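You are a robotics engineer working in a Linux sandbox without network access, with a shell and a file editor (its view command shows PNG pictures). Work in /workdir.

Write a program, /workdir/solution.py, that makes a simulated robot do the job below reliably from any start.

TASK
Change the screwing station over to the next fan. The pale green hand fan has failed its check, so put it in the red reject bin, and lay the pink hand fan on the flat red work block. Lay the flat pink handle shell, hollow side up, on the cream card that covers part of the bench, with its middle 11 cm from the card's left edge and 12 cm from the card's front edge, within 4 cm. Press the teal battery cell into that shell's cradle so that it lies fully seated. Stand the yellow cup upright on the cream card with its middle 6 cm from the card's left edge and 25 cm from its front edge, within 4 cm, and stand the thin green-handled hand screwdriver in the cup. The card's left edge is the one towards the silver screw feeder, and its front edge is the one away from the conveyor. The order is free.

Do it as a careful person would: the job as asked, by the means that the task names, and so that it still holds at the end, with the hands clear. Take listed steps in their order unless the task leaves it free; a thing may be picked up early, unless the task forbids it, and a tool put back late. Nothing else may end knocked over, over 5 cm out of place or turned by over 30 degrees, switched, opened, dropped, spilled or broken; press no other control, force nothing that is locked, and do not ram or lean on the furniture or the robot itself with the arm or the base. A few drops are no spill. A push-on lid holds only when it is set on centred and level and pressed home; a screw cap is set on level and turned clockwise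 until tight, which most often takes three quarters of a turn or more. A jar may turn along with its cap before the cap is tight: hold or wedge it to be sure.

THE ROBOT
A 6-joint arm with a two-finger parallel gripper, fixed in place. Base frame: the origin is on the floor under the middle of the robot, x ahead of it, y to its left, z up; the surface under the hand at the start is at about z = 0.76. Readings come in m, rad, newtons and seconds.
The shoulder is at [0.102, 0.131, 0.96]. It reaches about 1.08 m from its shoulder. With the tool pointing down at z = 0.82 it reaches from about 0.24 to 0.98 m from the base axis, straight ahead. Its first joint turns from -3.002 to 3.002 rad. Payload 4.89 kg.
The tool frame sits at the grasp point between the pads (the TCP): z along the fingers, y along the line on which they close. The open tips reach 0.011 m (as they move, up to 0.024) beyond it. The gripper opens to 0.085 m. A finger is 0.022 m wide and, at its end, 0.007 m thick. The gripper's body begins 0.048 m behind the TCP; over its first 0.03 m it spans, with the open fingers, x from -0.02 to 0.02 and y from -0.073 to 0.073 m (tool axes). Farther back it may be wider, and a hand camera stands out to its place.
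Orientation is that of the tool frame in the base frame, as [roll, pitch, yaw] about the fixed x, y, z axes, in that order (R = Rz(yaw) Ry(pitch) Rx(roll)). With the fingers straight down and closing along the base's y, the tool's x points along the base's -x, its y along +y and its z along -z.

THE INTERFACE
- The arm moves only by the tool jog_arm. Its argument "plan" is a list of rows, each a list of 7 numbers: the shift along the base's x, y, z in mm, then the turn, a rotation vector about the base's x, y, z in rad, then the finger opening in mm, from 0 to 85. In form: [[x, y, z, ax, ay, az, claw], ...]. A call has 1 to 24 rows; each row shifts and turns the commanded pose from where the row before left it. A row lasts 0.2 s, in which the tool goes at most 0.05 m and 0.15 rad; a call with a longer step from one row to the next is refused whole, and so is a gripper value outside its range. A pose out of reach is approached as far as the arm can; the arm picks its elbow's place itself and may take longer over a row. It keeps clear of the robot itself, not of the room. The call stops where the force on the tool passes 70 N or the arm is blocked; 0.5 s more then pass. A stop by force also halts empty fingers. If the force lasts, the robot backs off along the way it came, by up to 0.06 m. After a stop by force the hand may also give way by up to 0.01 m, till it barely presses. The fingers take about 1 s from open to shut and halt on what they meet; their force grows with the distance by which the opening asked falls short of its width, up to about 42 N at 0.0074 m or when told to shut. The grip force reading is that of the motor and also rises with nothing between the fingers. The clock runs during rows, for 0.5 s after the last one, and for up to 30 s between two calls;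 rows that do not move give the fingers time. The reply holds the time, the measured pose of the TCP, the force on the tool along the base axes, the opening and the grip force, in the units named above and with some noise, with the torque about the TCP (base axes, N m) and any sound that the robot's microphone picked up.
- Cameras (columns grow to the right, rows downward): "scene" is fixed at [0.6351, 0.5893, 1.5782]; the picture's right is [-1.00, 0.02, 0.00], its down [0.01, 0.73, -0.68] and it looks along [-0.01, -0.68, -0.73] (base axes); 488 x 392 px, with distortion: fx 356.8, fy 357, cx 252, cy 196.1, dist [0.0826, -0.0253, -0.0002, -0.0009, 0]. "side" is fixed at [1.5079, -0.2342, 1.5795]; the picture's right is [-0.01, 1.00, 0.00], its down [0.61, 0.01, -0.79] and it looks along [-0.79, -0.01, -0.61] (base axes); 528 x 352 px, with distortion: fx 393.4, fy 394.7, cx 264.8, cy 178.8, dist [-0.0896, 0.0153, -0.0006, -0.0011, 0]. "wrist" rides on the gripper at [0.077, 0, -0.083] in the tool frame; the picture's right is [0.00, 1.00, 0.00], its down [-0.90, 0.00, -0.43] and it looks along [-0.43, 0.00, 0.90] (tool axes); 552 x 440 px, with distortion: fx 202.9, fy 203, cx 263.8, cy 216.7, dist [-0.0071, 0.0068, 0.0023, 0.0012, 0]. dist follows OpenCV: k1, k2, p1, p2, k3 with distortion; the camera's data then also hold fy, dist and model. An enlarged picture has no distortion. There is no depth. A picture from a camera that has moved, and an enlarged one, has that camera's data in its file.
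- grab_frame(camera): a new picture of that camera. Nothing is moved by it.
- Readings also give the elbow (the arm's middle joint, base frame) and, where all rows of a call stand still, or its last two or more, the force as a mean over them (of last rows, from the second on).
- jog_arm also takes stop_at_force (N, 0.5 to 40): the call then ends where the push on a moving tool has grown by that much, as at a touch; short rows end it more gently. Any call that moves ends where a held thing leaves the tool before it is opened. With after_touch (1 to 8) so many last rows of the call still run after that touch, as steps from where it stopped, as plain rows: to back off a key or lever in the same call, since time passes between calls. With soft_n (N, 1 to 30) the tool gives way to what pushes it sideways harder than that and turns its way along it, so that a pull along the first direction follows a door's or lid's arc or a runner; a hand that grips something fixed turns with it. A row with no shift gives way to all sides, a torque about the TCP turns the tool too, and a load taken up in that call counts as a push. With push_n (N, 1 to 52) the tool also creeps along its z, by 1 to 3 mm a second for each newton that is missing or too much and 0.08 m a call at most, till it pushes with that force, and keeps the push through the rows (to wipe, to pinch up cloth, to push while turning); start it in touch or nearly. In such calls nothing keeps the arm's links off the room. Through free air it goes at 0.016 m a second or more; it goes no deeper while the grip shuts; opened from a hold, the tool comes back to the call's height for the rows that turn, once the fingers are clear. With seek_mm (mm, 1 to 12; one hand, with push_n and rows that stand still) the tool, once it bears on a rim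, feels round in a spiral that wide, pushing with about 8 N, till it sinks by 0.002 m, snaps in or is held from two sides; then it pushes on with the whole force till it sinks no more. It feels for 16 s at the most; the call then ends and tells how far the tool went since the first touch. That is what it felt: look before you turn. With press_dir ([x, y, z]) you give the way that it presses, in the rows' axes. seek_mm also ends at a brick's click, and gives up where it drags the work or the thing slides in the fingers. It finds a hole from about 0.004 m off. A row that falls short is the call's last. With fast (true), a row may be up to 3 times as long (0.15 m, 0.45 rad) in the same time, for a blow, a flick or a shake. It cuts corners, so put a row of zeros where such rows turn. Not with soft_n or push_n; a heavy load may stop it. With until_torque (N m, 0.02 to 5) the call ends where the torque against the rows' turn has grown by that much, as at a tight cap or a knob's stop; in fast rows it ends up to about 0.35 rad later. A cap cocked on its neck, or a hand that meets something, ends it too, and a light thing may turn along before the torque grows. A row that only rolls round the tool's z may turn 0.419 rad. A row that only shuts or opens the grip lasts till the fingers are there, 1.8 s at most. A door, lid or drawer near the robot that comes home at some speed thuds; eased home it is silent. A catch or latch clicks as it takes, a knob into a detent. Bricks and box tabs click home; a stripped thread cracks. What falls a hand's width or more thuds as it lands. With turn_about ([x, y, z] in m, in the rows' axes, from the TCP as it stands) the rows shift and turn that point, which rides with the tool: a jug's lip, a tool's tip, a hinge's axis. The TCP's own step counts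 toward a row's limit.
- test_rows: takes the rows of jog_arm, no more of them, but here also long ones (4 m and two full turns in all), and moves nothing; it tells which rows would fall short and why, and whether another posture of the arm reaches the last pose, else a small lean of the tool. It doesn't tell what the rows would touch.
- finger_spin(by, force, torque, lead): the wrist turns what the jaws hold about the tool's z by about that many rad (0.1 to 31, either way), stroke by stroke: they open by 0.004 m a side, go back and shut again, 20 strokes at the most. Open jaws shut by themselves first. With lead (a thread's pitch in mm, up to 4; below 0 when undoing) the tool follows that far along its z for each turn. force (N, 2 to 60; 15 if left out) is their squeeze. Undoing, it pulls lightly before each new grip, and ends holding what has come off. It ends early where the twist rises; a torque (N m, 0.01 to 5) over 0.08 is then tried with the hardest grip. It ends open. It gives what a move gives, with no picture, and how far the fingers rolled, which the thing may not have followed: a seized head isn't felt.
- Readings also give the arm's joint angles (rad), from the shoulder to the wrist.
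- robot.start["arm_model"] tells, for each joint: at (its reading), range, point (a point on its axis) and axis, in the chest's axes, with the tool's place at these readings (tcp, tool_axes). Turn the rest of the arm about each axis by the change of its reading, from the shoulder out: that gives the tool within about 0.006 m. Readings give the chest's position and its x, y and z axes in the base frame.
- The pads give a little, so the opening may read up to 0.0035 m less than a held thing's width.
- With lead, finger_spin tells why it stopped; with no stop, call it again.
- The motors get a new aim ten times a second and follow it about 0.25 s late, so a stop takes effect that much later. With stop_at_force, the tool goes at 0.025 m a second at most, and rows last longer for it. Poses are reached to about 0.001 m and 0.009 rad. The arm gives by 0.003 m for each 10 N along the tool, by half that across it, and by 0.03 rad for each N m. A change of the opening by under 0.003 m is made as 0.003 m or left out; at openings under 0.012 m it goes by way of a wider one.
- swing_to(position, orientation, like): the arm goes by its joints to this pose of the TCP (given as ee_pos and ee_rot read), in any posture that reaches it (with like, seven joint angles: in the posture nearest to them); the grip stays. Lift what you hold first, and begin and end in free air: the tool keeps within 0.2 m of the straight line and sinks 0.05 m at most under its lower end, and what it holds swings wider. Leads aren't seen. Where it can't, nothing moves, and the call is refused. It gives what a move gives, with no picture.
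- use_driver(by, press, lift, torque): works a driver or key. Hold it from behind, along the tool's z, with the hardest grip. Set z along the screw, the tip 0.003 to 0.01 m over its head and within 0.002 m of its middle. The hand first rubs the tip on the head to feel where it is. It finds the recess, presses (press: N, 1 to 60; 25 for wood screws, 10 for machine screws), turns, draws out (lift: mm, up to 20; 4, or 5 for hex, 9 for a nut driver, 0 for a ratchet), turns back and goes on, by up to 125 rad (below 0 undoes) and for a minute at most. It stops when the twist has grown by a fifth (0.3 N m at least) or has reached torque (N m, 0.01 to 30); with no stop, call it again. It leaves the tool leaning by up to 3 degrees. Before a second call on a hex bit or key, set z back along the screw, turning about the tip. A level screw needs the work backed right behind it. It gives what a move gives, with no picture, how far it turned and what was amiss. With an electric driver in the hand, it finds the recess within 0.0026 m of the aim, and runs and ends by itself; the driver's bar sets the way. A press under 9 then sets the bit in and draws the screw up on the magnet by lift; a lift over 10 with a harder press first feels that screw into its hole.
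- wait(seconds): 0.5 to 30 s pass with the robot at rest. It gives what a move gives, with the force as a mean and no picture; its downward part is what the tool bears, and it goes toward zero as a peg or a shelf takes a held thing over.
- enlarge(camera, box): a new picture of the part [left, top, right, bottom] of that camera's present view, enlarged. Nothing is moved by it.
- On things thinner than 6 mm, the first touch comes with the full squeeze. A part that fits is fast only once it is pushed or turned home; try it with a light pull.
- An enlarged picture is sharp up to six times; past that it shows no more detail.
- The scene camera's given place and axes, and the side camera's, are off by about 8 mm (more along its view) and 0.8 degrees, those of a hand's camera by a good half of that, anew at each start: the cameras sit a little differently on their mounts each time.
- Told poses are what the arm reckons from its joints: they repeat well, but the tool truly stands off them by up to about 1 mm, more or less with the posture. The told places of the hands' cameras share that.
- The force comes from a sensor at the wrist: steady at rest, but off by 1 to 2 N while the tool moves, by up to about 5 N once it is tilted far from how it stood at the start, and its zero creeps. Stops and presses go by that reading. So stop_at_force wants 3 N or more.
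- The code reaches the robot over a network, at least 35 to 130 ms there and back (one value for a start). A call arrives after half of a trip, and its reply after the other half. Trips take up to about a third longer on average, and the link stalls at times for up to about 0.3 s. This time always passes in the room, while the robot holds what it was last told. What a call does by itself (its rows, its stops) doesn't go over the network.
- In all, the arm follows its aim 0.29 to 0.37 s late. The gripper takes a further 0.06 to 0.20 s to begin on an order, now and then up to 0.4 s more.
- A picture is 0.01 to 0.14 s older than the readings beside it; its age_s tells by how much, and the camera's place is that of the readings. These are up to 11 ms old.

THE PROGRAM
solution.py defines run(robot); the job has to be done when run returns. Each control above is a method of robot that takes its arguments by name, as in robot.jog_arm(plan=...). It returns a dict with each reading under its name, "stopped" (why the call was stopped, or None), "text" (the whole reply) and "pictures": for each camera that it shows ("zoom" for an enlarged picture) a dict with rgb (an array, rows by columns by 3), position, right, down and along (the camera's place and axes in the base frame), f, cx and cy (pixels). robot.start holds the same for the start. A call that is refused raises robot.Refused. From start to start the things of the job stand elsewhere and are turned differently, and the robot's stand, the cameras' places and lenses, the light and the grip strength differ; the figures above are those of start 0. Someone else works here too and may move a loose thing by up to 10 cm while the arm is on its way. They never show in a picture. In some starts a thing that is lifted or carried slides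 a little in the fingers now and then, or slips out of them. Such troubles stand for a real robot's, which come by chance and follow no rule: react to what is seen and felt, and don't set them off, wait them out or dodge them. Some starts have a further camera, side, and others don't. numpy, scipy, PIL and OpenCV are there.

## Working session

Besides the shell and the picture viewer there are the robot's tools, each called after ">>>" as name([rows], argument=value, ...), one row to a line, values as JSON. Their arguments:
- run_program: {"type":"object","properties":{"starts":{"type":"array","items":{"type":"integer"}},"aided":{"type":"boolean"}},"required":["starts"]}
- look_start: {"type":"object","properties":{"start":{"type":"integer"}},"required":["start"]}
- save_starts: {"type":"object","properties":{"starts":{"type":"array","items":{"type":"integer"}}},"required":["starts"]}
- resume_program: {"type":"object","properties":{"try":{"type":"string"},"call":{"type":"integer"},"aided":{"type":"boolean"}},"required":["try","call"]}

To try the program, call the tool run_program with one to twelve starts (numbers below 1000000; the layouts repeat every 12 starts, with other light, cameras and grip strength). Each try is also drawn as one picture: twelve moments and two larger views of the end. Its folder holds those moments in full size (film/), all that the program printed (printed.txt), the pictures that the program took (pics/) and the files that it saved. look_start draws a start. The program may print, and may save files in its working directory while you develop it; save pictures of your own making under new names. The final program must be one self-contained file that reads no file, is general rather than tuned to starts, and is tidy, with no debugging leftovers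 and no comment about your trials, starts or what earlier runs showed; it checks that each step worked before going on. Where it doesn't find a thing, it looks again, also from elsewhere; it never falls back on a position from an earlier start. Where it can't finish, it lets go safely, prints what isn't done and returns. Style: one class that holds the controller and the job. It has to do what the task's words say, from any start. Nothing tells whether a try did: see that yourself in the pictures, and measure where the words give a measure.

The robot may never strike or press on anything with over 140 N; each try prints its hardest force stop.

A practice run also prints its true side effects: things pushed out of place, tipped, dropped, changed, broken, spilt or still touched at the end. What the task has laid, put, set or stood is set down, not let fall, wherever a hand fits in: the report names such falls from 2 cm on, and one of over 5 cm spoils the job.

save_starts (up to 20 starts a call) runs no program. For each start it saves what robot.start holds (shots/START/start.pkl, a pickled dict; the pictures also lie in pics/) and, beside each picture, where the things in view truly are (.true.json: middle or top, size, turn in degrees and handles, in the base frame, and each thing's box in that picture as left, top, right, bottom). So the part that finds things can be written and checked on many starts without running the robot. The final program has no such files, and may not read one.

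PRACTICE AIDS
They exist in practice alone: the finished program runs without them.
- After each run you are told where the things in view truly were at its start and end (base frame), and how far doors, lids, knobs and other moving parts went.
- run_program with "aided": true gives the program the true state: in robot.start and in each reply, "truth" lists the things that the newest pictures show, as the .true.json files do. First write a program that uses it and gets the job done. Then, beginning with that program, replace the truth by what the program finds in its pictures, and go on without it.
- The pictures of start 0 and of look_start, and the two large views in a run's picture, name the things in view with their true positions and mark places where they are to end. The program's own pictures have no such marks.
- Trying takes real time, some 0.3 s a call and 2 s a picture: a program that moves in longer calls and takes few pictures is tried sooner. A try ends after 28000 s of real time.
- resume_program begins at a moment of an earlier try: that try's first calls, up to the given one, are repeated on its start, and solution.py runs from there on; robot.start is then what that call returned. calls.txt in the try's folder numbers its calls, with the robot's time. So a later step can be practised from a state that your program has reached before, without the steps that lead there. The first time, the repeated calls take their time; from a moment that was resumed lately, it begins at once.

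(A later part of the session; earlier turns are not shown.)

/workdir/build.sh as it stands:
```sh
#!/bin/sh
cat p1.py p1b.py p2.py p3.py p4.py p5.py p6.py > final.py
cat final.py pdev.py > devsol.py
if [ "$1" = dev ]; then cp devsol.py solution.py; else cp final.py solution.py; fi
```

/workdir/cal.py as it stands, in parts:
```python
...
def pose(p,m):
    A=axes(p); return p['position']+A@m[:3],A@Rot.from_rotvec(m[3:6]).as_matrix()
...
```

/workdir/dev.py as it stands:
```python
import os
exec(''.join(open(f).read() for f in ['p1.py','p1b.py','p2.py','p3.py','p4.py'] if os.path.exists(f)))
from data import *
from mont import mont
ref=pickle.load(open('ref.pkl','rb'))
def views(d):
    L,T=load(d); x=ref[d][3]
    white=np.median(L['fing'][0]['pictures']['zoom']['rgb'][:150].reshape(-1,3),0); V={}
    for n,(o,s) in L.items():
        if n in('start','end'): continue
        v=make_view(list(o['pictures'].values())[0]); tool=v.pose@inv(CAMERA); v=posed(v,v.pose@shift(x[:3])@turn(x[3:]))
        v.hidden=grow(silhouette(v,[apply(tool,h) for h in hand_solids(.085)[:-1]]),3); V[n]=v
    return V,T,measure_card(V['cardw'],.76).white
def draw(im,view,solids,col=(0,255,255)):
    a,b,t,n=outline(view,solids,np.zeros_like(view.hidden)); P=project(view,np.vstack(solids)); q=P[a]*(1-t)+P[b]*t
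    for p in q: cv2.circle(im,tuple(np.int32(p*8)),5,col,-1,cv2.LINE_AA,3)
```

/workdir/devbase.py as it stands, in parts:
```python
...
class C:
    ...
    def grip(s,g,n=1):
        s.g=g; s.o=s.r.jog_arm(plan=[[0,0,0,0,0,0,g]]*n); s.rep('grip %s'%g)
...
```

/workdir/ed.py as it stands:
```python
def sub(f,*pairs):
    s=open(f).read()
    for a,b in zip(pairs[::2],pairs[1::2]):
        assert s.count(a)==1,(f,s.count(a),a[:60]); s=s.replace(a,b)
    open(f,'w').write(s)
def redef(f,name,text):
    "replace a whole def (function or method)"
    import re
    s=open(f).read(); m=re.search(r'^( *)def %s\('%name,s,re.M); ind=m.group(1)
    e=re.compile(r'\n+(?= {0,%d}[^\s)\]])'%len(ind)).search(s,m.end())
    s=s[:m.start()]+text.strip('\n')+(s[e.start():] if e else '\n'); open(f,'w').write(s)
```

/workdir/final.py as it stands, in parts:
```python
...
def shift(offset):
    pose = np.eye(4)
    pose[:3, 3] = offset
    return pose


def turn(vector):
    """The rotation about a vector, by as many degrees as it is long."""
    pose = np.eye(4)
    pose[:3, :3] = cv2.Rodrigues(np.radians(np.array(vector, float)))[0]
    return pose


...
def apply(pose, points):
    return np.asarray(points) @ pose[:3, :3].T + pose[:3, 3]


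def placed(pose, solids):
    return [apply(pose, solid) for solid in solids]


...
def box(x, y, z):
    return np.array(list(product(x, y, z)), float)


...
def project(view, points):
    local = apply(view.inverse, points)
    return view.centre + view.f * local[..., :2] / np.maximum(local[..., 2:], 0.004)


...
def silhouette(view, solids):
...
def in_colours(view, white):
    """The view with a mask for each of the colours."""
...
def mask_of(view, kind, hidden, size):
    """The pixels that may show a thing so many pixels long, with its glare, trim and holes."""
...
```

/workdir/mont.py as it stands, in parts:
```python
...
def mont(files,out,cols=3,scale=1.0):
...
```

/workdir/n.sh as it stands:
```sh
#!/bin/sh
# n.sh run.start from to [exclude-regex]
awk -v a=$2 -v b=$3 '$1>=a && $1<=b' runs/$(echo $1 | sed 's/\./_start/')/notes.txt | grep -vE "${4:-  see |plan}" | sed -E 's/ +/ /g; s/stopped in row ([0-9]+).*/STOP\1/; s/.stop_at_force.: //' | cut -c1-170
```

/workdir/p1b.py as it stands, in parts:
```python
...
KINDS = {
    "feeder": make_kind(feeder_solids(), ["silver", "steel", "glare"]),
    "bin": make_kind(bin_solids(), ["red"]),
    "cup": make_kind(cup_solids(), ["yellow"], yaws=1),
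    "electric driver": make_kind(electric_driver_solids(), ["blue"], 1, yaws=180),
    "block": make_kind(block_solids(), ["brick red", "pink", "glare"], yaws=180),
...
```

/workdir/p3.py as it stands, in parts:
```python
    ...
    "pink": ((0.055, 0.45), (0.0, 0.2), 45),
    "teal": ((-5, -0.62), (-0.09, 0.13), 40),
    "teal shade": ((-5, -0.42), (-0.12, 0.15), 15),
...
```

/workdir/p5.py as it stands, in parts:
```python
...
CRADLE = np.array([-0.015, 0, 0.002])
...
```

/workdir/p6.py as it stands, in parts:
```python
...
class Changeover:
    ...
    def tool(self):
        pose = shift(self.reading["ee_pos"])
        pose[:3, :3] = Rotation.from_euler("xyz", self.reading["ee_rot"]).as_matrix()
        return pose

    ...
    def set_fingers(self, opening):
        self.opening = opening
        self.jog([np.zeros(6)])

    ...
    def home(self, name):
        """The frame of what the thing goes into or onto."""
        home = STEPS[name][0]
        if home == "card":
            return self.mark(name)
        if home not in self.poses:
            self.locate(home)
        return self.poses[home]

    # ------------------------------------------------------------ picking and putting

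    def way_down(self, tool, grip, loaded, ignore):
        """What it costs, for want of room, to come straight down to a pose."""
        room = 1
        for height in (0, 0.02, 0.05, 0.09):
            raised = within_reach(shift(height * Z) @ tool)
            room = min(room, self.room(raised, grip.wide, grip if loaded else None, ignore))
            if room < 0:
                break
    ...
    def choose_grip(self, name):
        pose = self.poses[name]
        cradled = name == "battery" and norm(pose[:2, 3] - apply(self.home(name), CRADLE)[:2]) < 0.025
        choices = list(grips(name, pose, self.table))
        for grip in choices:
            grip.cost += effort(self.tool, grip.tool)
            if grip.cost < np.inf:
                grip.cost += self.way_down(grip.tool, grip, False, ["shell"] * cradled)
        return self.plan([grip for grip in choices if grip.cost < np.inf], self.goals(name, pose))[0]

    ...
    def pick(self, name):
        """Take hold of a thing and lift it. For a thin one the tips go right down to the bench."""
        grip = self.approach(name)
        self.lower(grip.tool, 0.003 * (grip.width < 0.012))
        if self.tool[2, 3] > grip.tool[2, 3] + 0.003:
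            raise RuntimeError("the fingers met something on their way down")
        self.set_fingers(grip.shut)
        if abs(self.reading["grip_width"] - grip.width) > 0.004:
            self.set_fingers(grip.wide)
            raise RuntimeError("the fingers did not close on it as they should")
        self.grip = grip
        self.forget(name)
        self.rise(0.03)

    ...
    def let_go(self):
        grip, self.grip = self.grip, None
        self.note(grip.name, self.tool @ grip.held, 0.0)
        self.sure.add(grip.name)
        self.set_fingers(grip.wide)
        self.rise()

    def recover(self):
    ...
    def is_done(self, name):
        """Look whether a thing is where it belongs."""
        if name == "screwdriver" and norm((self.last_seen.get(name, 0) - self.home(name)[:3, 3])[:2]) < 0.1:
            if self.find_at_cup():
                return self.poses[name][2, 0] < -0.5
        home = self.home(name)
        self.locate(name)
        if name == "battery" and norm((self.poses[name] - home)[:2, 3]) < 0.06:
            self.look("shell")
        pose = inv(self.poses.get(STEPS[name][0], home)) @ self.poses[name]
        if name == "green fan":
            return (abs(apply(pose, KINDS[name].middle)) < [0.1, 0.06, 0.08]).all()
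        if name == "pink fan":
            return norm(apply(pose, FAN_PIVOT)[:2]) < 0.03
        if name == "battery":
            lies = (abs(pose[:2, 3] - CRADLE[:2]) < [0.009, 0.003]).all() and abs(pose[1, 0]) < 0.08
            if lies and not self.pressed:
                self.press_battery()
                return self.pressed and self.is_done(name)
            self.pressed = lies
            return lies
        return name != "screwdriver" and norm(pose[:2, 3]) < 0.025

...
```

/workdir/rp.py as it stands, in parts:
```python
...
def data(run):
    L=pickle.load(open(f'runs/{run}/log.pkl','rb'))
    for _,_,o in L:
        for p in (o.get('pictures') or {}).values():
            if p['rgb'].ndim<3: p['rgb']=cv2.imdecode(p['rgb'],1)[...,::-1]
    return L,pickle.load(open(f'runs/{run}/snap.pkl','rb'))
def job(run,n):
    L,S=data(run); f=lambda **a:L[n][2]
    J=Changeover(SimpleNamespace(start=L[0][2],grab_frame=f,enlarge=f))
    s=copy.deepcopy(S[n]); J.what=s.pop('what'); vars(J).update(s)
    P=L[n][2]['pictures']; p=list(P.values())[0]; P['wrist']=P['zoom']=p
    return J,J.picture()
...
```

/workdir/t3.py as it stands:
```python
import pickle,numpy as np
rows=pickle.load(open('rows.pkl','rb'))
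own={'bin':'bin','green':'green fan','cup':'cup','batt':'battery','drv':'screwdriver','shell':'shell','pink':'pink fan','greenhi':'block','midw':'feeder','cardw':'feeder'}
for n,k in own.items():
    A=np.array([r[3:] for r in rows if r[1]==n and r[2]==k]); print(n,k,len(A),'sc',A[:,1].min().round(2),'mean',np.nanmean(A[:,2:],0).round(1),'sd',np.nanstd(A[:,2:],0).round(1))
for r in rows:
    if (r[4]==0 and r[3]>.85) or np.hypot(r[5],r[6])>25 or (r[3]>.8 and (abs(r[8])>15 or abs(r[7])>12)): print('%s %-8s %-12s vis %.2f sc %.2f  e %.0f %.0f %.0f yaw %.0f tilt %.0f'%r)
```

```bash
cd /workdir && sed -i 's/\["shell"\] \* cradled/{"shell"} if cradled else ()/' p6.py && for s in 36 37 38 39 40 41 42 43 45 46 47; do echo == $s; f=runs/008_start$s/notes.txt; n=$(grep "load battery" $f | head -1 | awk '{print $1}'); ./n.sh 008.$s 0 $((n)) "xx" | grep -E "(truth|held) shell" | tail -1 | cut -c1-70; ./n.sh 008.$s $((n-3)) $((n+2)) "  see |plan|let_go|load|jog [2-9] |jog 1[0-9]" | cut -d' ' -f4- | cut -c1-100; done
```

```text
== 36
 74 151.9 held shell [0.638, -0.458, 0.767] -45.0 3 [-0. 0.2 20. ] 
held battery [0.692, -0.511, 0.838] 45.0 90 [-1.3 0.1 21.9] SLID [0. 0.2 2.4]
SEE shell True (0.6388 -0.4586 0.7602 y-45.0 p-0 t0) 0.94 d1.5
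held battery [0.629, -0.45, 0.806] 45.0 91 [-1.6 -0.5 22.2] 
jog 21 {4.5} [0.6286, -0.4479, 0.7933] F [-0.1, 2.2, 0.2] g 8.0 0.0176 34.9 STOP11
held battery [0.629, -0.449, 0.771] 45.0 90 [-1. -0.6 22.3] 
jog 1 [0.6286, -0.4479, 0.7937] F [0.2, 2.0, 0.4] g 32.0 0.0324 0.1 
truth shell [0.635, -0.461, 0.766] -45.0 0 
truth battery [0.625, -0.452, 0.771] 45.0 90 
== 37
137 270.6 held shell [0.636, -0.456, 0.767] 15.0 2 [ 3.3 0.2 20.3] 
battery [0.71, -0.435, 0.871] 105.0 90 [ 0.9 -0.2 19.9] 
shell True (0.6387 -0.4534 0.7606 y15.2 p-0 t0) 0.95 d0.5
battery [0.624, -0.458, 0.808] 105.0 90 [ 0.8 -0.3 20.5] 
21 {4.5} [0.6244, -0.4577, 0.7909] F [-0.6, -0.2, 0.9] g 8.0 0.0176 33.8 STOP14
battery [0.624, -0.458, 0.771] 105.0 90 [ 0.6 -0.3 19.9] 
1 [0.6244, -0.4576, 0.7909] F [-0.9, 0.1, 0.2] g 32.0 0.0324 0.0 
shell [0.637, -0.459, 0.766] 15.0 0 
battery [0.625, -0.462, 0.771] 105.0 90 
== 38
 75 161.7 held shell [0.674, -0.491, 0.767] -165.0 1 [ 0.8 -0.4 20.2] 
held battery [0.749, -0.47, 0.841] 105.0 90 [-6.2 -0.4 19.7] 
SEE shell True (0.6758 -0.4886 0.7605 y-165.0 p-0 t0) 0.96 d0.7
held battery [0.69, -0.485, 0.809] 105.0 90 [-5.5 0.1 19.9] 
jog 21 {4.5} [0.6846, -0.4866, 0.7909] F [0.2, 0.0, 1.0] g 8.0 0.0175 27.0 STOP13
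truth shell [0.674, -0.49, 0.767] -165.0 0 
held battery [0.69, -0.485, 0.771] 105.0 90 [-5.7 0.2 19.9] 
jog 1 [0.6845, -0.4866, 0.7909] F [-0.1, 0.2, 0.1] g 32.0 0.0323 0.0 
truth shell [0.673, -0.484, 0.766] -165.0 0 
truth battery [0.689, -0.48, 0.771] 105.0 90 
== 39
 75 162.8 held shell [0.609, -0.424, 0.767] -76.0 2 [-1.6 1. 19.8] 
jog 20 [0.6271, -0.4964, 0.8601] F [0.4, -0.2, -0.1] g 8.0 0.0176 32.8 
held battery [0.627, -0.496, 0.84] 14.0 90 [ 0.4 -0.2 20.1] 
SEE shell True (0.6090 -0.4238 0.7605 y-75.8 p-0 t0) 0.96 d0.5
held battery [0.606, -0.409, 0.809] 14.0 90 [-0. 0.3 19.7] 
jog 21 {4.5} [0.6057, -0.4096, 0.7907] F [0.1, -0.8, 1.2] g 8.0 0.0176 32.9 STOP13
held battery [0.606, -0.409, 0.771] 14.0 90 [ 0.6 0.5 19.7] 
jog 1 [0.6057, -0.4095, 0.7907] F [0.2, -0.5, 0.9] g 32.0 0.0323 0.0 
truth shell [0.604, -0.425, 0.766] -76.0 0 
truth battery [0.601, -0.411, 0.771] 14.0 90 
== 40
 73 156.2 held shell [0.64, -0.461, 0.767] -104.0 2 [-0.1 0.6 19.6] 
held battery [0.623, -0.534, 0.841] -14.0 90 [-0.1 0.5 19.2] 
SEE shell True (0.6395 -0.4622 0.7601 y-104.5 p-0 t0) 0.96 d1.3
held battery [0.644, -0.449, 0.809] -15.0 90 [-1. 0.5 19.2] 
jog 21 {4.5} [0.6435, -0.4477, 0.7904] F [-0.3, 0.2, 0.0] g 8.0 0.0176 36.5 STOP13
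held battery [0.644, -0.448, 0.771] -15.0 90 [-0.2 0.5 19.4] 
jog 1 [0.6434, -0.4477, 0.7904] F [-0.5, 0.5, 0.3] g 32.0 0.0324 0.1 
truth shell [0.635, -0.46, 0.766] -104.0 0 
truth battery [0.639, -0.447, 0.771] -14.0 90 
== 41
 75 168.8 held shell [0.633, -0.458, 0.767] -165.0 0 [-1.3 -0.2 17.7] 
battery [0.705, -0.436, 0.841] 105.0 90 [-2.7 -0.1 19.8] 
shell True (0.6317 -0.4565 0.7601 y-164.8 p-0 t0) 0.96 d1.1
battery [0.649, -0.452, 0.809] 105.0 90 [-2.1 -0.1 18.9] 
21 {4.5} [0.6461, -0.4527, 0.7901] F [0.4, -0.1, 1.1] g 8.0 0.0175 26.1 STOP12
battery [0.648, -0.452, 0.771] 105.0 90 [-2.1 0.1 19.1] 
1 [0.6461, -0.4527, 0.7901] F [0.5, 0.0, 1.0] g 32.0 0.0316 0.0 
shell [0.632, -0.451, 0.766] -165.0 0 
battery [0.647, -0.447, 0.771] 105.0 90 
== 42
 99 190.0 held shell [0.637, -0.461, 0.767] 74.0 2 [ 2.3 -0.5 20.6] 
battery [0.616, -0.535, 0.84] -16.0 90 [ 1.4 0. 21.2] 
shell True (0.6350 -0.4635 0.7611 y74.8 p-0 t0) 0.96 d1.1
battery [0.631, -0.477, 0.809] -15.0 90 [ 1.2 -0.3 20.4] 
21 {4.5} [0.6315, -0.4782, 0.7915] F [0.7, -0.1, 0.9] g 8.0 0.0177 21.8 STOP13
battery [0.632, -0.477, 0.771] -15.0 90 [ 1.2 0.2 20.5] 
1 [0.6314, -0.4781, 0.7915] F [0.2, 0.0, 0.7] g 32.0 0.0317 0.0 
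shell [0.64, -0.463, 0.766] 75.0 0 
battery [0.636, -0.478, 0.771] -14.0 90 
== 43
 89 179.4 held shell [0.602, -0.422, 0.767] 74.0 3 [-1.9 -0.8 20. ] 
battery [0.581, -0.492, 0.841] -16.0 90 [-0.2 0.3 19.1] 
shell True (0.6041 -0.4211 0.7604 y74.0 p-0 t0) 0.95 d2.5
battery [0.6, -0.436, 0.809] -16.0 90 [ 0.1 0.2 19.6] 
21 {4.5} [0.6004, -0.4356, 0.7907] F [0.2, 0.2, 1.5] g 8.0 0.0177 29.6 STOP13
shell [0.604, -0.422, 0.767] 75.0 1 
battery [0.6, -0.436, 0.772] -16.0 90 [-0.5 -0.4 18.7] 
1 [0.6004, -0.4356, 0.7907] F [0.8, -0.1, 1.0] g 32.0 0.0325 0.1 
shell [0.61, -0.424, 0.766] 74.0 0 
battery [0.607, -0.438, 0.771] -16.0 90 
== 45
100 201.0 held shell [0.599, -0.426, 0.767] 135.0 2 [ 0.6 -0.6 20.1] 
battery [0.652, -0.48, 0.841] 45.0 90 [ 0.3 -0.1 20.1] 
shell True (0.5998 -0.4275 0.7607 y135.1 p-0 t0) 0.96 d1.0
battery [0.61, -0.438, 0.809] 45.0 90 [ 0.5 0.2 19.2] 
21 {4.5} [0.6107, -0.438, 0.791] F [0.7, 0.4, 0.9] g 8.0 0.0176 27.4 STOP14
battery [0.61, -0.438, 0.771] 45.0 90 [ 0.6 -0.6 20. ] 
1 [0.6107, -0.438, 0.791] F [0.3, 0.5, 0.4] g 32.0 0.0317 0.1 
shell [0.602, -0.423, 0.766] 135.0 0 
battery [0.614, -0.434, 0.771] 45.0 90 
== 46
 81 166.5 held shell [0.635, -0.53, 0.767] 74.0 0 [ 0. 0.2 23.3] 
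held battery [0.614, -0.603, 0.841] -15.0 91 [-0.7 0.9 19.8] 
SEE shell True (0.6348 -0.5305 0.7604 y74.9 p-0 t0) 0.96 d1.0
held battery [0.631, -0.545, 0.808] -15.0 90 [-0.3 0.3 20.1] 
jog 21 {4.5} [0.6315, -0.5454, 0.7906] F [0.4, 0.3, 1.3] g 8.0 0.0176 22.6 STOP12
truth shell [0.636, -0.53, 0.766] 75.0 0 
held battery [0.632, -0.546, 0.771] -15.0 90 [-0.5 0.7 19.6] 
1 [0.631, -0.5455, 0.7905] F [0.2, 1.0, 0.8] g 32.0 0.0316 0.1 
shell [0.641, -0.531, 0.766] 75.0 0 
battery [0.637, -0.547, 0.771] -16.0 90 
== 47
 84 183.7 held shell [0.675, -0.422, 0.767] 74.0 2 [ 2.5 -0.5 19.9] 
held battery [0.653, -0.496, 0.84] -15.0 90 [ 0.1 0.5 22.7] SLID [ 1.2 -0.5 3.3]
SEE shell True (0.6729 -0.4246 0.7606 y74.8 p-0 t0) 0.97 d2.2
battery [0.67, -0.439, 0.806] -15.0 91 [ 0.4 0.6 22.7] 
21 {4.5} [0.6692, -0.4396, 0.7933] F [0.4, 0.0, 0.1] g 8.0 0.0176 30.8 STOP11
battery [0.67, -0.44, 0.771] -15.0 91 [-0.1 1. 22.3] 
1 [0.6692, -0.4396, 0.7933] F [0.1, 0.0, 0.0] g 32.0 0.0323 0.0 
shell [0.679, -0.424, 0.766] 75.0 0 
battery [0.674, -0.441, 0.771] -15.0 90 
```

```bash
cd /workdir && export OMP_NUM_THREADS=1 && cat > /tmp/e.py <<'EOF'
import sys; sys.path.insert(0,'/workdir')
from ed import *
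sub('p6.py','''        self.sure.add(grip.name)
        self.set_fingers(grip.wide)
''','''        self.sure.add(grip.name)
        between_walls = grip.name == "battery"
        self.set_fingers(grip.width + 0.004 if between_walls else grip.wide)
''',
'''        if self.tool[2, 3] > grip.tool[2, 3] + 0.003:''','''        if self.tool[2, 3] > grip.tool[2, 3] + (0.012 if self.on_shell(name) else 0.003):''',
'''        cradled = name == "battery" and norm(pose[:2, 3] - apply(self.home(name), CRADLE)[:2]) < 0.025
''','',
'''{"shell"} if cradled else ()''','''{"shell"} if self.on_shell(name) else ()''',
'''        if name == "battery" and norm((self.poses[name] - home)[:2, 3]) < 0.06:
''','''        if self.on_shell(name):
''',
'''    # ------------------------------------------------------------ picking and putting
''','''    def on_shell(self, name):
        """Tell whether this is the battery, lying somewhere on or in the shell."""
        if name != "battery" or not {name, "shell"} <= self.poses.keys():
            return False
        return (abs(inv(self.poses["shell"]) @ self.poses[name])[:2, 3] < [0.06, 0.024]).all()

    # ------------------------------------------------------------ picking and putting
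''')
EOF
python3 /tmp/e.py; ./build.sh dev; (python3 fake.py 0 & python3 fake.py 2; wait); grep -E "still|TROUBLE|is_done" o0.txt | tr -s ' ' | tr '\n' '|'
```

```text
2 167  189.4 end cpu 31 [' 24   28.6 table 0.76 marks (0.6721 -0.4876 0.7600 y-45.0 p-0 t0) (0.7994 -0.5442 0.7600 y-45.0 p-0 t0) [0.43133515 0.57982761]']
0 163  174.6 end cpu 34 [' 22   28.4 table 0.76 marks (0.6371 -0.4526 0.7600 y-45.0 p-0 t0) (0.7644 -0.5092 0.7600 y-45.0 p-0 t0) [0.43133515 0.57982761]']
 24 31.6 is_done green fan False| 29 36.4 still green fan True| 41 50.0 is_done green fan True| 43 54.8 is_done pink fan False| 48 57.4 still pink fan True| 60 70.0 is_done pink fan True| 62 72.8 is_done shell False| 67 74.8 still shell True| 77 85.0 is_done shell True| 79 87.4 is_done battery False| 84 89.8 still battery True|105 109.8 is_done battery True|105 109.8 is_done battery True|107 113.2 is_done cup False|112 115.6 still cup True|123 128.0 is_done cup True|125 130.8 is_done screwdriver False|130 133.2 still screwdriver True|137 144.4 still cup True|147 158.6 is_done screwdriver True|150 163.6 is_done green fan True|152 166.6 is_done pink fan True|154 169.2 is_done shell True|157 170.0 is_done battery True|159 171.8 is_done cup True|163 174.6 is_done screwdriver True|
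```

```bash
cd /workdir && export OMP_NUM_THREADS=1 && timeout 560 python3 t2.py all && python3 t3.py
```

```text
bin bin 12 sc 0.98 mean [ 0.3 -0.3  0.   0.   0. ] sd [2.6 1.  0.  0.4 0. ]
green green fan 12 sc 0.82 mean [ 0.1 -0.5  0.   0.2  0. ] sd [0.7 0.8 0.  0.2 0. ]
cup cup 12 sc 0.96 mean [ 0.3  0.3  0.  -0.   0. ] sd [0.8 0.6 0.  0.  0. ]
batt battery 12 sc 0.94 mean [ 0.9 -0.   0.   0.3  0. ] sd [0.9 0.8 0.  0.2 0. ]
drv screwdriver 12 sc 0.96 mean [-0.   0.4 -0.  -0.1  0. ] sd [0.9 0.7 0.  0.4 0. ]
shell shell 12 sc 0.96 mean [ 0.2 -0.8  0.   0.3  0. ] sd [1.  0.8 0.  0.4 0. ]
pink pink fan 12 sc 0.95 mean [-0.1  0.5  3.2 -0.1  3.3] sd [0.9 0.4 0.  0.3 0. ]
greenhi block 12 sc 0.79 mean [-0.5 -0.9  0.  -0.3  0. ] sd [1.  1.1 0.  0.1 0. ]
midw feeder 12 sc 0.88 mean [ 1.4 -1.3  0.   0.1  0. ] sd [7.6 1.5 0.  0.2 0. ]
cardw feeder 12 sc 0.69 mean [ -4.2 -15.6   0.   -1.7   0. ] sd [ 2.6 13.1  0.   1.6  0. ]
0 midw     bin          vis 0.48 sc 0.78  e 39 44 0 yaw 91 tilt 0
0 fing     pink fan     vis 0.53 sc 0.77  e 116 15 -7 yaw -136 tilt 90
0 matw     green fan    vis 0.41 sc 0.74  e -27 25 -27 yaw 2 tilt 176
0 binfarw  battery      vis 0.00 sc 0.80  e -427 -321 0 yaw -80 tilt 0
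0 greenhi  battery      vis 0.00 sc 0.77  e -436 -295 0 yaw -75 tilt 0
0 batthi   green fan    vis 0.63 sc 0.86  e -7 26 -27 yaw -3 tilt 176
0 drv      green fan    vis 0.24 sc 0.75  e -2 29 -27 yaw -3 tilt 176
25 fing     pink fan     vis 0.51 sc 0.77  e 145 12 3 yaw -136 tilt 3
25 fing     shell        vis 0.00 sc 0.65  e -87 -443 0 yaw 82 tilt 0
25 matw     green fan    vis 0.43 sc 0.77  e -37 25 -27 yaw -1 tilt 4
25 binfarw  battery      vis 0.00 sc 0.75  e -425 -320 0 yaw -57 tilt 0
25 greenhi  battery      vis 0.00 sc 0.68  e -433 -297 0 yaw -73 tilt 0
25 green    feeder       vis 0.16 sc 0.61  e 366 -14 0 yaw 90 tilt 0
25 batthi   green fan    vis 0.54 sc 0.83  e -7 26 -27 yaw -3 tilt 176
26 midw     shell        vis 0.92 sc 0.63  e -3 -4 0 yaw -180 tilt 0
26 fing     pink fan     vis 0.51 sc 0.76  e 128 4 -7 yaw -147 tilt 90
26 matw     feeder       vis 0.28 sc 0.67  e -155 -37 0 yaw 21 tilt 0
26 matw     green fan    vis 0.43 sc 0.71  e -30 25 -27 yaw 3 tilt 176
26 binfarw  battery      vis 0.00 sc 0.77  e -425 -322 0 yaw -69 tilt 0
26 batthi   green fan    vis 0.54 sc 0.82  e -7 27 -27 yaw -4 tilt 176
27 midw     bin          vis 0.59 sc 0.77  e -22 -43 0 yaw -80 tilt 0
27 fing     pink fan     vis 0.46 sc 0.73  e 135 19 3 yaw -129 tilt 3
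27 fing     shell        vis 0.00 sc 0.69  e 224 174 0 yaw -148 tilt 0
27 matw     green fan    vis 0.43 sc 0.78  e -29 21 -27 yaw 1 tilt 176
27 binfarw  battery      vis 0.00 sc 0.70  e -420 -319 0 yaw -53 tilt 0
27 batt     pink fan     vis 0.00 sc 0.64  e -311 -105 3 yaw 102 tilt 3
28 fing     pink fan     vis 0.49 sc 0.76  e 115 13 -7 yaw -136 tilt 90
28 fing     shell        vis 0.00 sc 0.65  e 178 340 0 yaw -128 tilt 0
28 batthi   green fan    vis 0.71 sc 0.87  e -7 27 -27 yaw -3 tilt 176
28 drv      green fan    vis 0.28 sc 0.76  e -3 29 -27 yaw -3 tilt 176
29 binfarw  battery      vis 0.00 sc 0.71  e -418 -332 0 yaw -62 tilt 0
29 greenhi  battery      vis 0.00 sc 0.71  e -438 -301 0 yaw -65 tilt 0
29 batthi   green fan    vis 0.59 sc 0.82  e -9 29 -27 yaw -4 tilt 176
30 matw     green fan    vis 0.38 sc 0.72  e -32 26 -27 yaw 2 tilt 4
30 binfarw  battery      vis 0.00 sc 0.74  e -428 -323 0 yaw -60 tilt 0
30 greenhi  battery      vis 0.00 sc 0.77  e -437 -297 0 yaw -67 tilt 0
30 batthi   green fan    vis 0.60 sc 0.84  e -7 26 -27 yaw -3 tilt 176
30 drv      green fan    vis 0.24 sc 0.71  e -3 28 -27 yaw -3 tilt 4
31 fing     pink fan     vis 0.52 sc 0.76  e 143 14 3 yaw -136 tilt 3
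31 fing     shell        vis 0.00 sc 0.70  e 199 -222 0 yaw 87 tilt 0
31 matw     green fan    vis 0.39 sc 0.63  e 13 23 -30 yaw 170 tilt 90
31 binfarw  battery      vis 0.00 sc 0.67  e -427 -326 0 yaw -50 tilt 0
31 greenhi  battery      vis 0.00 sc 0.74  e -436 -300 0 yaw -61 tilt 0
31 batthi   green fan    vis 0.65 sc 0.85  e -8 25 -27 yaw -3 tilt 176
32 midw     bin          vis 0.44 sc 0.64  e -1 39 0 yaw 154 tilt 0
32 matw     green fan    vis 0.53 sc 0.76  e -27 26 -27 yaw 1 tilt 176
32 binfarw  battery      vis 0.00 sc 0.73  e -425 -320 0 yaw -67 tilt 0
32 greenhi  battery      vis 0.00 sc 0.81  e -436 -302 0 yaw -65 tilt 0
32 batthi   green fan    vis 0.59 sc 0.85  e -7 27 -27 yaw -3 tilt 176
32 batt     pink fan     vis 0.00 sc 0.61  e -398 29 -7 yaw -23 tilt 90
33 fing     pink fan     vis 0.52 sc 0.75  e 152 5 3 yaw -143 tilt 3
33 matw     green fan    vis 0.49 sc 0.71  e -44 29 -27 yaw -1 tilt 4
33 bin      green fan    vis 0.00 sc 0.68  e -422 43 -30 yaw -166 tilt 90
33 greenhi  battery      vis 0.00 sc 0.83  e -439 -308 0 yaw -80 tilt 0
33 batthi   green fan    vis 0.62 sc 0.83  e -10 28 -27 yaw -4 tilt 176
33 drv      green fan    vis 0.23 sc 0.72  e -2 27 -27 yaw -1 tilt 176
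33 pinkhi   feeder       vis 0.25 sc 0.62  e 25 -37 0 yaw -90 tilt 0
34 midw     pink fan     vis 1.00 sc 0.65  e -242 -24 -7 yaw 125 tilt 90
34 midw     shell        vis 1.00 sc 0.73  e -191 -206 0 yaw -135 tilt 0
34 fing     pink fan     vis 0.57 sc 0.77  e 143 13 3 yaw -136 tilt 3
34 matw     green fan    vis 0.37 sc 0.74  e -39 26 -27 yaw -1 tilt 4
34 greenhi  battery      vis 0.00 sc 0.80  e -435 -302 0 yaw -63 tilt 0
34 green    feeder       vis 0.16 sc 0.63  e 366 -22 0 yaw 90 tilt 0
34 batthi   green fan    vis 0.75 sc 0.86  e -9 26 -27 yaw -4 tilt 176
34 drv      green fan    vis 0.25 sc 0.74  e -3 28 -27 yaw -3 tilt 176
34 drv      pink fan     vis 0.00 sc 0.63  e -373 29 10 yaw -3 tilt 90
34 shell    screwdriver  vis 0.76 sc 0.85  e -108 2 -0 yaw 180 tilt 0
35 cardw    feeder       vis 0.99 sc 0.69  e -9 -57 0 yaw -5 tilt 0
35 fing     pink fan     vis 0.51 sc 0.79  e 120 17 -7 yaw -136 tilt 90
35 matw     green fan    vis 0.36 sc 0.68  e -35 32 -27 yaw 4 tilt 176
35 batthi   green fan    vis 0.65 sc 0.85  e -9 30 -27 yaw -4 tilt 176
35 drv      green fan    vis 0.27 sc 0.74  e -4 32 -27 yaw -4 tilt 176
```

```bash
cd /workdir && export OMP_NUM_THREADS=1 && cat > /tmp/f.py <<'EOF'
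import sys; sys.path.insert(0,'/workdir')
from dev import *
ims=[]
for s,n in (('33','greenhi'),('32','greenhi'),('0','binfarw'),('26','binfarw')):
    V,T,w=views('runs/006_start'+s); v=in_colours(V[n],w); tp=shift([*T['battery'][0][:2],.76])@turn(T['battery'][1]*Z)
    p=np.int32(project(v,apply(tp,[-.435,-.305,.009]))); im=v.rgb[...,::-1].copy(); cv2.circle(im,tuple(p),40,(0,255,255),1); ims.append(im)
    m=mask_of(v,KINDS['battery'],v.hidden,40); im=im//2; im[m]=(0,200,200); im[v.masks['teal']]=(200,0,200); ims.append(im)
mont(ims,'v/a.png',4,.7)
EOF
python3 /tmp/f.py
```

```text
(no output)
```

View /workdir/v/a.png

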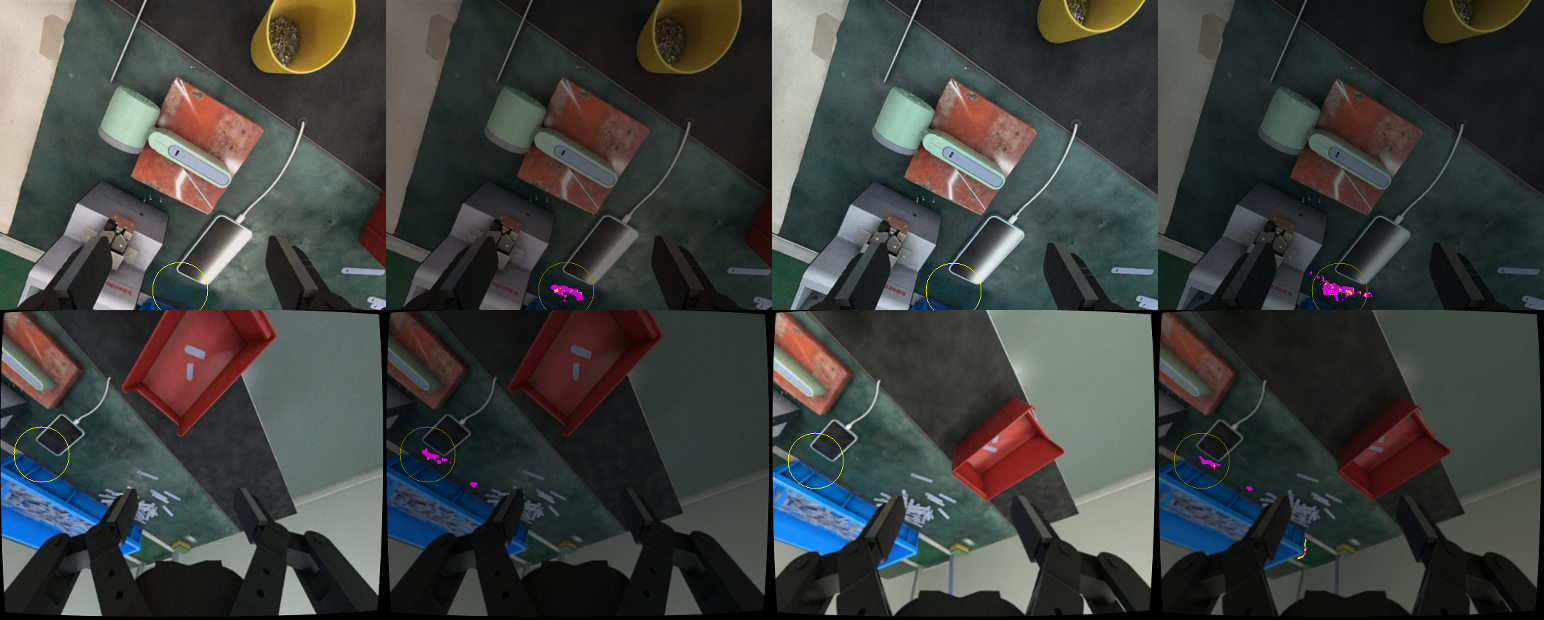

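```bash
cd /workdir && export OMP_NUM_THREADS=1 && cat > /tmp/f.py <<'EOF'
import sys; sys.path.insert(0,'/workdir')
from dev import *
for d in sorted(ref):
    V,T,w=views(d); tp=shift([*T['battery'][0][:2],.76])@turn(T['battery'][1]*Z); a=[];b=[]
    for n,v in V.items():
        in_colours(v,w); br=(cv2.GaussianBlur(np.float32(v.rgb),(0,0),.8)*w[1]/w).max(2)
        for L,sol in((a,placed(tp,KINDS['battery'].shown)),(b,[apply(tp,box([-.5,-.37],[-.37,-.24],[0]))])):
            m=silhouette(v,sol)&v.masks['teal']&~v.hidden
            if m.sum()>30: L.append(np.percentile(br[m],70))
    print(d[14:],'true min %.0f false max %.0f'%(min(a),max(b+[0])),end=' | ')
EOF
python3 /tmp/f.py; cat > /tmp/f.py <<'EOF'
import sys; sys.path.insert(0,'/workdir')
from rp import *
import glob
for d in sorted(glob.glob('runs/008*')):
    r=d[5:]; a=[]
    for n,s in data(r)[1].items():
        if 'battery' in s['poses'] or s['grip'] and s['grip'].name=='battery':
            J,v=job(r,n); w=J.card.white; br=(cv2.GaussianBlur(np.float32(v.rgb),(0,0),.8)*w[1]/w).max(2)
            m=silhouette(v,placed(J.poses['battery'] if 'battery' in J.poses else v.tool@J.grip.held,KINDS['battery'].shown))&v.masks['teal']&~v.hidden
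            if m.sum()>30: a.append((int(np.percentile(br[m],70)),n))
    print(r[9:],sorted(a)[:3],end=' | ')
EOF
python3 /tmp/f.py
```

```text
0 true min 129 false max 67 | 25 true min 97 false max 73 | 26 true min 161 false max 80 | 27 true min 77 false max 75 | 28 true min 166 false max 88 | 29 true min 176 false max 93 | 30 true min 169 false max 88 | 31 true min 134 false max 81 | 32 true min 152 false max 64 | 33 true min 158 false max 76 | 34 true min 193 false max 79 | 35 true min 190 false max 85 | 36 [(108, 91), (136, 89), (159, 157)] | 37 [(120, 154), (155, 152), (183, 32)] | 38 [(115, 90), (116, 92), (140, 124)] | 39 [(114, 92), (122, 90), (126, 67)] | 40 [(119, 90), (137, 88), (170, 151)] | 41 [(74, 14), (118, 107), (132, 105)] | 42 [(120, 116), (126, 114), (130, 194)] | 43 [(157, 106), (169, 104), (181, 161)] | 44 [(119, 108), (121, 172), (124, 200)] | 45 [(97, 90), (107, 117), (119, 92)] | 46 [(70, 17), (120, 98), (134, 127)] | 47 [(117, 101), (126, 99), (132, 74)] | 
```

```bash
cd /workdir && sed -i 's/"teal": ((-5, -0.62), (-0.09, 0.13), 40)/"teal": ((-5, -0.62), (-0.09, 0.13), 85)/' p3.py && ./build.sh dev && python3 -c "import solution"
```

```text
(no output)
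```

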